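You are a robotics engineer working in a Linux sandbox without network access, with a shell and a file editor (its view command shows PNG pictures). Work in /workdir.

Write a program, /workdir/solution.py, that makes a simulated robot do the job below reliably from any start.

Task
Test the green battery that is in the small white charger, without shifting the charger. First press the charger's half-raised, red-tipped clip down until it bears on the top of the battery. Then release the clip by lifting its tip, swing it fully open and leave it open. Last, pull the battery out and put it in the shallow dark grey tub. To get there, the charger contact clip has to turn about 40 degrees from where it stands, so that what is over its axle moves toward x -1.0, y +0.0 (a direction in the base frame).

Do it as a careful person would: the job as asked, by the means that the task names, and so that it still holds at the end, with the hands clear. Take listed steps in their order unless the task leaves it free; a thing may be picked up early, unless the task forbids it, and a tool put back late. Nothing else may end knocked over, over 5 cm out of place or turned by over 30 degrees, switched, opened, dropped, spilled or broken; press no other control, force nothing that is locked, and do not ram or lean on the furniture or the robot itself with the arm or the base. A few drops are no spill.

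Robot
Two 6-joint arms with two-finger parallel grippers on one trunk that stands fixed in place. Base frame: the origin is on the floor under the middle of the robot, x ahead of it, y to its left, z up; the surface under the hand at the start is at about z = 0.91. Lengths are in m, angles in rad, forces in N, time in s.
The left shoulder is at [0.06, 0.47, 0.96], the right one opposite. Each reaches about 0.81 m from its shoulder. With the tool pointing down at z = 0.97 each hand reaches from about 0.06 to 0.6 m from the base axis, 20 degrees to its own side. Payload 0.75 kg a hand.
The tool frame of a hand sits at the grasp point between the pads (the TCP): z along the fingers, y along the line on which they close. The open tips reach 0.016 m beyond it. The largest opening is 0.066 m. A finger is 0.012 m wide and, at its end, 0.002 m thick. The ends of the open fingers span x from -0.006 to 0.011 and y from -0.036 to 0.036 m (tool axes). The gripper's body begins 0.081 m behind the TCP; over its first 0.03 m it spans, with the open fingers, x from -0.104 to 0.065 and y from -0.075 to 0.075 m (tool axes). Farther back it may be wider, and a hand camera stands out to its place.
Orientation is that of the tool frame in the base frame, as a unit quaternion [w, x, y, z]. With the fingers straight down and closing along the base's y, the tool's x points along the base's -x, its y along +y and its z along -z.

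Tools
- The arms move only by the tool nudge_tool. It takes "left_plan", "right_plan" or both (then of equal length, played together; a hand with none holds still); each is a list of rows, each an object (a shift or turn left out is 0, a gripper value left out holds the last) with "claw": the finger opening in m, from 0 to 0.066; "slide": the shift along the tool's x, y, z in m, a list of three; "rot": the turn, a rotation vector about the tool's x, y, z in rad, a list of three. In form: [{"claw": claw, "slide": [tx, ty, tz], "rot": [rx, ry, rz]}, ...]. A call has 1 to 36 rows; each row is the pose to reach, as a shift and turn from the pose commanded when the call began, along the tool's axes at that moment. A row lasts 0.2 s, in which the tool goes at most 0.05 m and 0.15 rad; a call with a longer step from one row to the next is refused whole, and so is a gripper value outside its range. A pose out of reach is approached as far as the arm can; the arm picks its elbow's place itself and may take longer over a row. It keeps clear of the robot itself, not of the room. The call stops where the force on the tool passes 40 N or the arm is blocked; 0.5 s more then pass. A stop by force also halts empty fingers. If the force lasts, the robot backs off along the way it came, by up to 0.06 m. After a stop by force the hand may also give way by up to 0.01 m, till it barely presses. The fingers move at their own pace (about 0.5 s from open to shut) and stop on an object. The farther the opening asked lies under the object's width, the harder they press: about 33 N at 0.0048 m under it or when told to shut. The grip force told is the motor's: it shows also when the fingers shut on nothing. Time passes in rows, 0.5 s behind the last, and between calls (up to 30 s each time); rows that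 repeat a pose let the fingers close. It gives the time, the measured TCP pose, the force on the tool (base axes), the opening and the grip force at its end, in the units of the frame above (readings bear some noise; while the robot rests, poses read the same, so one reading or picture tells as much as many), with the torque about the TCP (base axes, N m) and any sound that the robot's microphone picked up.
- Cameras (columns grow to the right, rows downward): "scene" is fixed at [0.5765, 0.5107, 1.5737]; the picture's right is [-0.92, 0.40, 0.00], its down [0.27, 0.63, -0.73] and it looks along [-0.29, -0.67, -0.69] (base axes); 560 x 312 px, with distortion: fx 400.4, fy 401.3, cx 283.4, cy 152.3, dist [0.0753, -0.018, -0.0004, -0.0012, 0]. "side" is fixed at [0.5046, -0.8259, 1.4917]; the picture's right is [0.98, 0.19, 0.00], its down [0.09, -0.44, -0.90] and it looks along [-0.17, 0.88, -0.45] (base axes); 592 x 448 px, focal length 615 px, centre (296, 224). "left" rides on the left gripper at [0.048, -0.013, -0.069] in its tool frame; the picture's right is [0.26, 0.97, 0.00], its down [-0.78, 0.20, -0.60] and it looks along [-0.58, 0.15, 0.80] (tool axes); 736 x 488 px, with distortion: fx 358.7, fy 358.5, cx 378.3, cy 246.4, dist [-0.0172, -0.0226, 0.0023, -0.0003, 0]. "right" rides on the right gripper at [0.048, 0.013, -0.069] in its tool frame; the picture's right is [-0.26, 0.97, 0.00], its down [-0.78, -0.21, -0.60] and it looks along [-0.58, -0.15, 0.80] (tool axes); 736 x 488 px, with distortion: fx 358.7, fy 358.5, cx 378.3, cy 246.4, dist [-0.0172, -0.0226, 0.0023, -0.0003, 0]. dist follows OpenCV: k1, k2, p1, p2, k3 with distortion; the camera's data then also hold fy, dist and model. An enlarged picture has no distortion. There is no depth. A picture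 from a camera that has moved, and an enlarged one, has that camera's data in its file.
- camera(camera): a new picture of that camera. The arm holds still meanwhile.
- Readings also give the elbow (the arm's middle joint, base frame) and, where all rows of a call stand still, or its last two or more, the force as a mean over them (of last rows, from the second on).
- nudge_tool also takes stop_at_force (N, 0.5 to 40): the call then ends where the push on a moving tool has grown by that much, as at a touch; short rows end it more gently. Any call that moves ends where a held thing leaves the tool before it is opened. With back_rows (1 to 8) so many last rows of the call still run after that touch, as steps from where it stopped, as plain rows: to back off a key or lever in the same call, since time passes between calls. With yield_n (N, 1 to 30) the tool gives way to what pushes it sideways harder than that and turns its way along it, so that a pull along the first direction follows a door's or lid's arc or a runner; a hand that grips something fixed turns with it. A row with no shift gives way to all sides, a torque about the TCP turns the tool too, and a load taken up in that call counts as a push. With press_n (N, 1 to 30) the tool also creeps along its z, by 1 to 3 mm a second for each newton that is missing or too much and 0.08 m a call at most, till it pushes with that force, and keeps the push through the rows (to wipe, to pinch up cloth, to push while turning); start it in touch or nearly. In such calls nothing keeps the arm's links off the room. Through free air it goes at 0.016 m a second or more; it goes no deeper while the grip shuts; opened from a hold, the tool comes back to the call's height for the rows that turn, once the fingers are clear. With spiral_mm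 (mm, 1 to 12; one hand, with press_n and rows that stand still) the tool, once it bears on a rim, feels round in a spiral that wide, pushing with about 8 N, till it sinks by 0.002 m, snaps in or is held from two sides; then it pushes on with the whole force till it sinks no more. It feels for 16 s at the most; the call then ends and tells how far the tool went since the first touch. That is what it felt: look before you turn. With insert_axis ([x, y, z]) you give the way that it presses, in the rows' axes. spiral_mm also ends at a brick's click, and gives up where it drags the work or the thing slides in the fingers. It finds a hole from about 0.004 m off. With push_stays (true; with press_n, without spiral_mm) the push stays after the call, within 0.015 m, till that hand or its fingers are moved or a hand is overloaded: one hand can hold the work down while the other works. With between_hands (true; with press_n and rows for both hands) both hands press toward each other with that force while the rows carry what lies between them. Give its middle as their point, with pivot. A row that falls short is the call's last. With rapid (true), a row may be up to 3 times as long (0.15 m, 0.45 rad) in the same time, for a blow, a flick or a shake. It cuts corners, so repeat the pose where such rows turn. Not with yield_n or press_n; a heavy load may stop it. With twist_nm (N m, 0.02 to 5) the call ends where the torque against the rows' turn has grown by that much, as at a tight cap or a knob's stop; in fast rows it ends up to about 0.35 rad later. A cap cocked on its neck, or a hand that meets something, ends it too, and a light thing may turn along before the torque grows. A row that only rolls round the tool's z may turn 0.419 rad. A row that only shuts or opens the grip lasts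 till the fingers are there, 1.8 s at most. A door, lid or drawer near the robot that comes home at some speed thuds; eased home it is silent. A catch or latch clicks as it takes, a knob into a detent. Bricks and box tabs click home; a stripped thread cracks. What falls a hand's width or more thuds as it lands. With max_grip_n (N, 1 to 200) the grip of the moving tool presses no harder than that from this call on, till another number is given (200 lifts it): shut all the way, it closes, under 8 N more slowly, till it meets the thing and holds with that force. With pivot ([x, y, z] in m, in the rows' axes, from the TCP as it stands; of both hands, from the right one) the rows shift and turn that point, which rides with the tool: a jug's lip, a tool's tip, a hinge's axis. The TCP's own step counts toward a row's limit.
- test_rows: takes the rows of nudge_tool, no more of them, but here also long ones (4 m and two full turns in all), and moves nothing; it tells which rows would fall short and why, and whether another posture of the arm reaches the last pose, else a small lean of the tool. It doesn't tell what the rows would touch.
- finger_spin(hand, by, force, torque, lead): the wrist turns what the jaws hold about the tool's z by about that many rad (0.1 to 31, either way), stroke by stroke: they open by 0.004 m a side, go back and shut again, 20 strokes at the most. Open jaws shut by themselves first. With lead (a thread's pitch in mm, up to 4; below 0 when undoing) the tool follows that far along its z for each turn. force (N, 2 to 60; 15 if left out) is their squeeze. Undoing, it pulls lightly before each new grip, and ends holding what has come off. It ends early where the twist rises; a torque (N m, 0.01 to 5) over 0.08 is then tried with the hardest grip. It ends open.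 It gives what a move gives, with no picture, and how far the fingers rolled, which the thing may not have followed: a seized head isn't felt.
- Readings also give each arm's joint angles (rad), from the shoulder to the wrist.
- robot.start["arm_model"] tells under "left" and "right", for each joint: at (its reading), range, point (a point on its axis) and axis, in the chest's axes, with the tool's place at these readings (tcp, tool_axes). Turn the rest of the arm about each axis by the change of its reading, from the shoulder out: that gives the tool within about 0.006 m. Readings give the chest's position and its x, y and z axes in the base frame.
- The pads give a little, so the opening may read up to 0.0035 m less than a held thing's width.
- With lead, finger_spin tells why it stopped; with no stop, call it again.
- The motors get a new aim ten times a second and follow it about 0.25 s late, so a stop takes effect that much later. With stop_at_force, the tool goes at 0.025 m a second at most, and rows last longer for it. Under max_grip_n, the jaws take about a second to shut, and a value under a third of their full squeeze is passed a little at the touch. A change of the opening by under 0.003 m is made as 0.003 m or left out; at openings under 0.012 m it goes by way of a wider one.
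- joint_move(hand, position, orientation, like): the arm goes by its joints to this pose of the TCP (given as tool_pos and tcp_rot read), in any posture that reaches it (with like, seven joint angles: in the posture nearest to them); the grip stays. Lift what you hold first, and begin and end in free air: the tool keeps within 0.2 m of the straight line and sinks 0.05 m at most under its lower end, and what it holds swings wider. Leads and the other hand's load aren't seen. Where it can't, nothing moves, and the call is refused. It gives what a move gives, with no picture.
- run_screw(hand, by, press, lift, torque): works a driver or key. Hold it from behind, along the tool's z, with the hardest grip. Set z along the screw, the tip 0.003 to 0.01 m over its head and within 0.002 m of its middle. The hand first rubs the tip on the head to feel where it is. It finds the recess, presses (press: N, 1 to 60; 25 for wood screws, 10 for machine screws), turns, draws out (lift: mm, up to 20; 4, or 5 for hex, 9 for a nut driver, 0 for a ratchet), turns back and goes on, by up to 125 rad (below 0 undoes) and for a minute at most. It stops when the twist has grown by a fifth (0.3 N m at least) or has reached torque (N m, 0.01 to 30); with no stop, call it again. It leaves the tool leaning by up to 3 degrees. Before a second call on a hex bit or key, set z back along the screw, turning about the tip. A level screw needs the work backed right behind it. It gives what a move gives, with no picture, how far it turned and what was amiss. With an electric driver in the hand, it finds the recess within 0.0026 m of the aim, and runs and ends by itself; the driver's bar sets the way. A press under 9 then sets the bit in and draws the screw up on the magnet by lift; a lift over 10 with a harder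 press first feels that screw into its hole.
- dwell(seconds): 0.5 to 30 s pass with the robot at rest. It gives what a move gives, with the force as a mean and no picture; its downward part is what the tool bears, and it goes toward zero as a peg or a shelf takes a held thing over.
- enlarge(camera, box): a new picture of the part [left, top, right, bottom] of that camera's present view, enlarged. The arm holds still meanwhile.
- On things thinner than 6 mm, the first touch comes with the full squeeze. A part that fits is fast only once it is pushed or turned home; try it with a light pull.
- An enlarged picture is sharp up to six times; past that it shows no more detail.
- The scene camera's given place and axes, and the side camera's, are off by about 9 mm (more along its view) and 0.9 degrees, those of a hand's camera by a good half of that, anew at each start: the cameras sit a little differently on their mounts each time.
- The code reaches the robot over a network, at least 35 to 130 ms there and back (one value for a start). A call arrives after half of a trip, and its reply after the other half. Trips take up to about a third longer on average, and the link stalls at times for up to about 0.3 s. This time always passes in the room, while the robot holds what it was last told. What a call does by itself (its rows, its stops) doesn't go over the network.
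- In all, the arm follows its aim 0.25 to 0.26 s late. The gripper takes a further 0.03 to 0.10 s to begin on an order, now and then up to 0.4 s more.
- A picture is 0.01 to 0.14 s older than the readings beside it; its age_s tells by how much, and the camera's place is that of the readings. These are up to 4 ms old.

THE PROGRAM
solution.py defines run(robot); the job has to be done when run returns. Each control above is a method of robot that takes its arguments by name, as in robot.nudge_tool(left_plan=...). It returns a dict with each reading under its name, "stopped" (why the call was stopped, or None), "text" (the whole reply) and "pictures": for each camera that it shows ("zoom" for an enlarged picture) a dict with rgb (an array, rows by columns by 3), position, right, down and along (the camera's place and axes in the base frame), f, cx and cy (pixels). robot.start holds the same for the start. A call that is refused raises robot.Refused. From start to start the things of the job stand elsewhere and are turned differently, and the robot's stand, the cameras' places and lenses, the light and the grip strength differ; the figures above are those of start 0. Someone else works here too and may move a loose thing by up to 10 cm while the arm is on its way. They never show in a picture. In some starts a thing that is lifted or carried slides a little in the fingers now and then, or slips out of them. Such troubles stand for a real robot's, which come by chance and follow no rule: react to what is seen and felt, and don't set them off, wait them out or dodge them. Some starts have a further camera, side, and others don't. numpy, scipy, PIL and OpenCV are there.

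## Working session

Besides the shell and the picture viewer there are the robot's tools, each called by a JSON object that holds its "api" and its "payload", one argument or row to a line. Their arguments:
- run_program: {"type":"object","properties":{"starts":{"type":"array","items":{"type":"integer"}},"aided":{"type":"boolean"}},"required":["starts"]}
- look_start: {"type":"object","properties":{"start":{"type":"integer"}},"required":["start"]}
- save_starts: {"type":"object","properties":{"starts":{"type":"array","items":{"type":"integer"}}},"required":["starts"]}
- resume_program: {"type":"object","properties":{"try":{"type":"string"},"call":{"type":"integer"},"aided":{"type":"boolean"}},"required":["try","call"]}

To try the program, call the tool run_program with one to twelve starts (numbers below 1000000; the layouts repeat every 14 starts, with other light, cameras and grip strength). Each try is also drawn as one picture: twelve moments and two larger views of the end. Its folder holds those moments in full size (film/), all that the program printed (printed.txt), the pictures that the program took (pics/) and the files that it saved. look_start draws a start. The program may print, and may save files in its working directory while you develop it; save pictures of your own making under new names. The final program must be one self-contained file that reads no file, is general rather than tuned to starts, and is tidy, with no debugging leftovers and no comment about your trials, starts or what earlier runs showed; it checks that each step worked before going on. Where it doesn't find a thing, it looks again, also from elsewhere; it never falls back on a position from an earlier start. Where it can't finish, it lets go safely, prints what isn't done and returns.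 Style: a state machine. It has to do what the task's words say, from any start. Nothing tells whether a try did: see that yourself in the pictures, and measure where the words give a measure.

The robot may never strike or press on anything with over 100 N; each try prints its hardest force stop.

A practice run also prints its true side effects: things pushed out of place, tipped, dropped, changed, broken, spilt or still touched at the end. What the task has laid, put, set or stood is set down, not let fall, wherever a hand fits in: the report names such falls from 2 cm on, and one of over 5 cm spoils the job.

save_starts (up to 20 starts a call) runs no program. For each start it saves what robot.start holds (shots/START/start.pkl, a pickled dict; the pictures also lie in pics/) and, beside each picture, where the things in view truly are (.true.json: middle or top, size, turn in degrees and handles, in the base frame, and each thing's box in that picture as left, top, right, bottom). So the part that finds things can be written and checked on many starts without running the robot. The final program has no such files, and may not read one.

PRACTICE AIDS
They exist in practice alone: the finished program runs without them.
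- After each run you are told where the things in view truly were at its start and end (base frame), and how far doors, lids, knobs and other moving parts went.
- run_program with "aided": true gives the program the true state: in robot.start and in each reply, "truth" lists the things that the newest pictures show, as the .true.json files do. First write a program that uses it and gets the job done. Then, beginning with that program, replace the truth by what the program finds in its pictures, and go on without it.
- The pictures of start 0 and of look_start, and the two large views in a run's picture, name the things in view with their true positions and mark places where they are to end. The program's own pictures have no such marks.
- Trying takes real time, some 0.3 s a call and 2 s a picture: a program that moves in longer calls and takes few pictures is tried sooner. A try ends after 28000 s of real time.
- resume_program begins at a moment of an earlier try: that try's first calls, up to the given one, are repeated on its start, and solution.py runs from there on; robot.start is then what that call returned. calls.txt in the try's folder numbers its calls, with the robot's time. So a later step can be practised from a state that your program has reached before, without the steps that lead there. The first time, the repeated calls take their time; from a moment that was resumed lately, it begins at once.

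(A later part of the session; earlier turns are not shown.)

View /workdir/tmp/a.png

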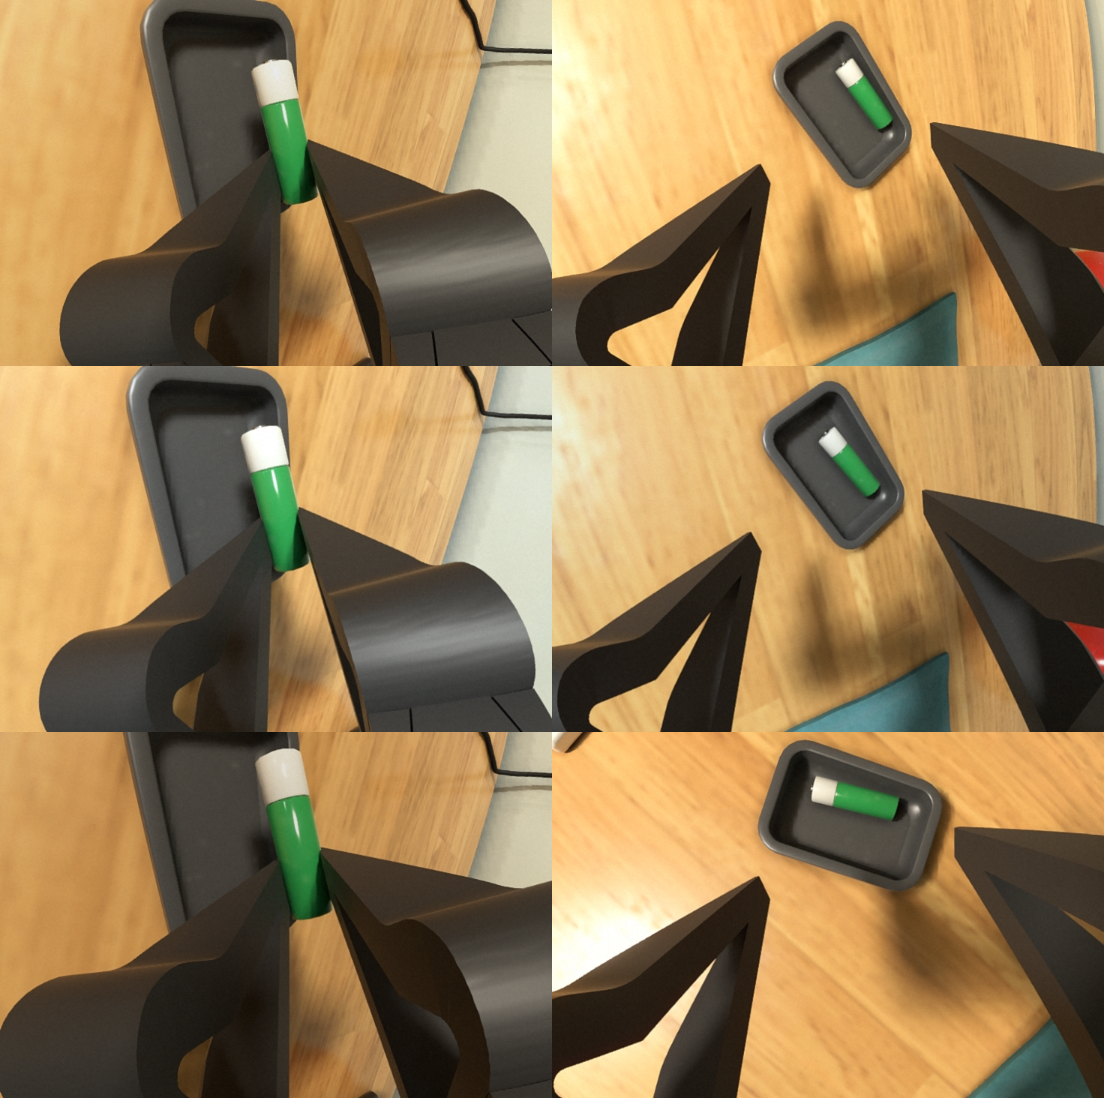

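View /workdir/runs/031_start70020/film.png

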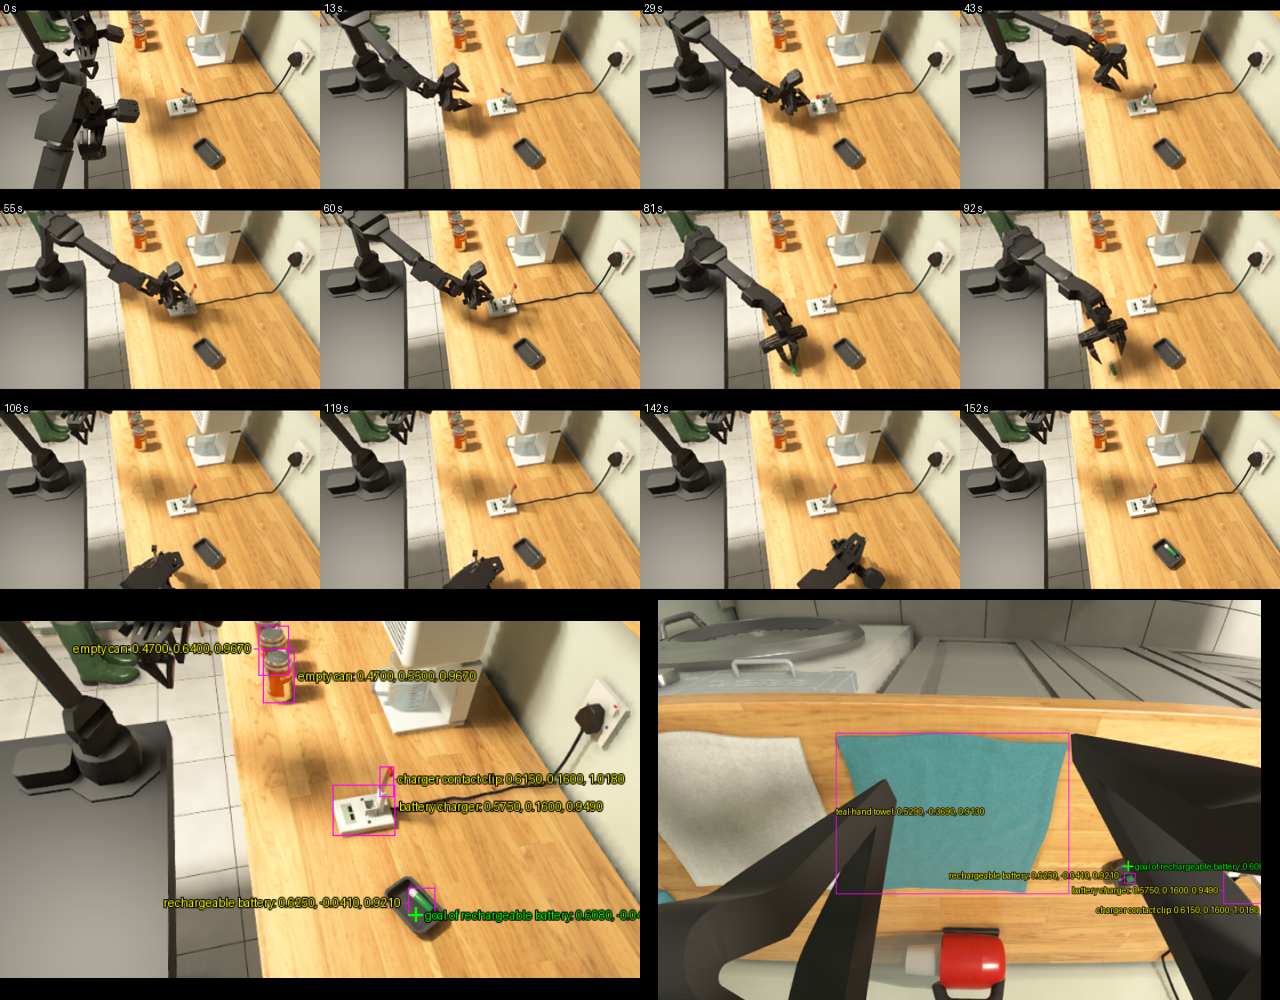

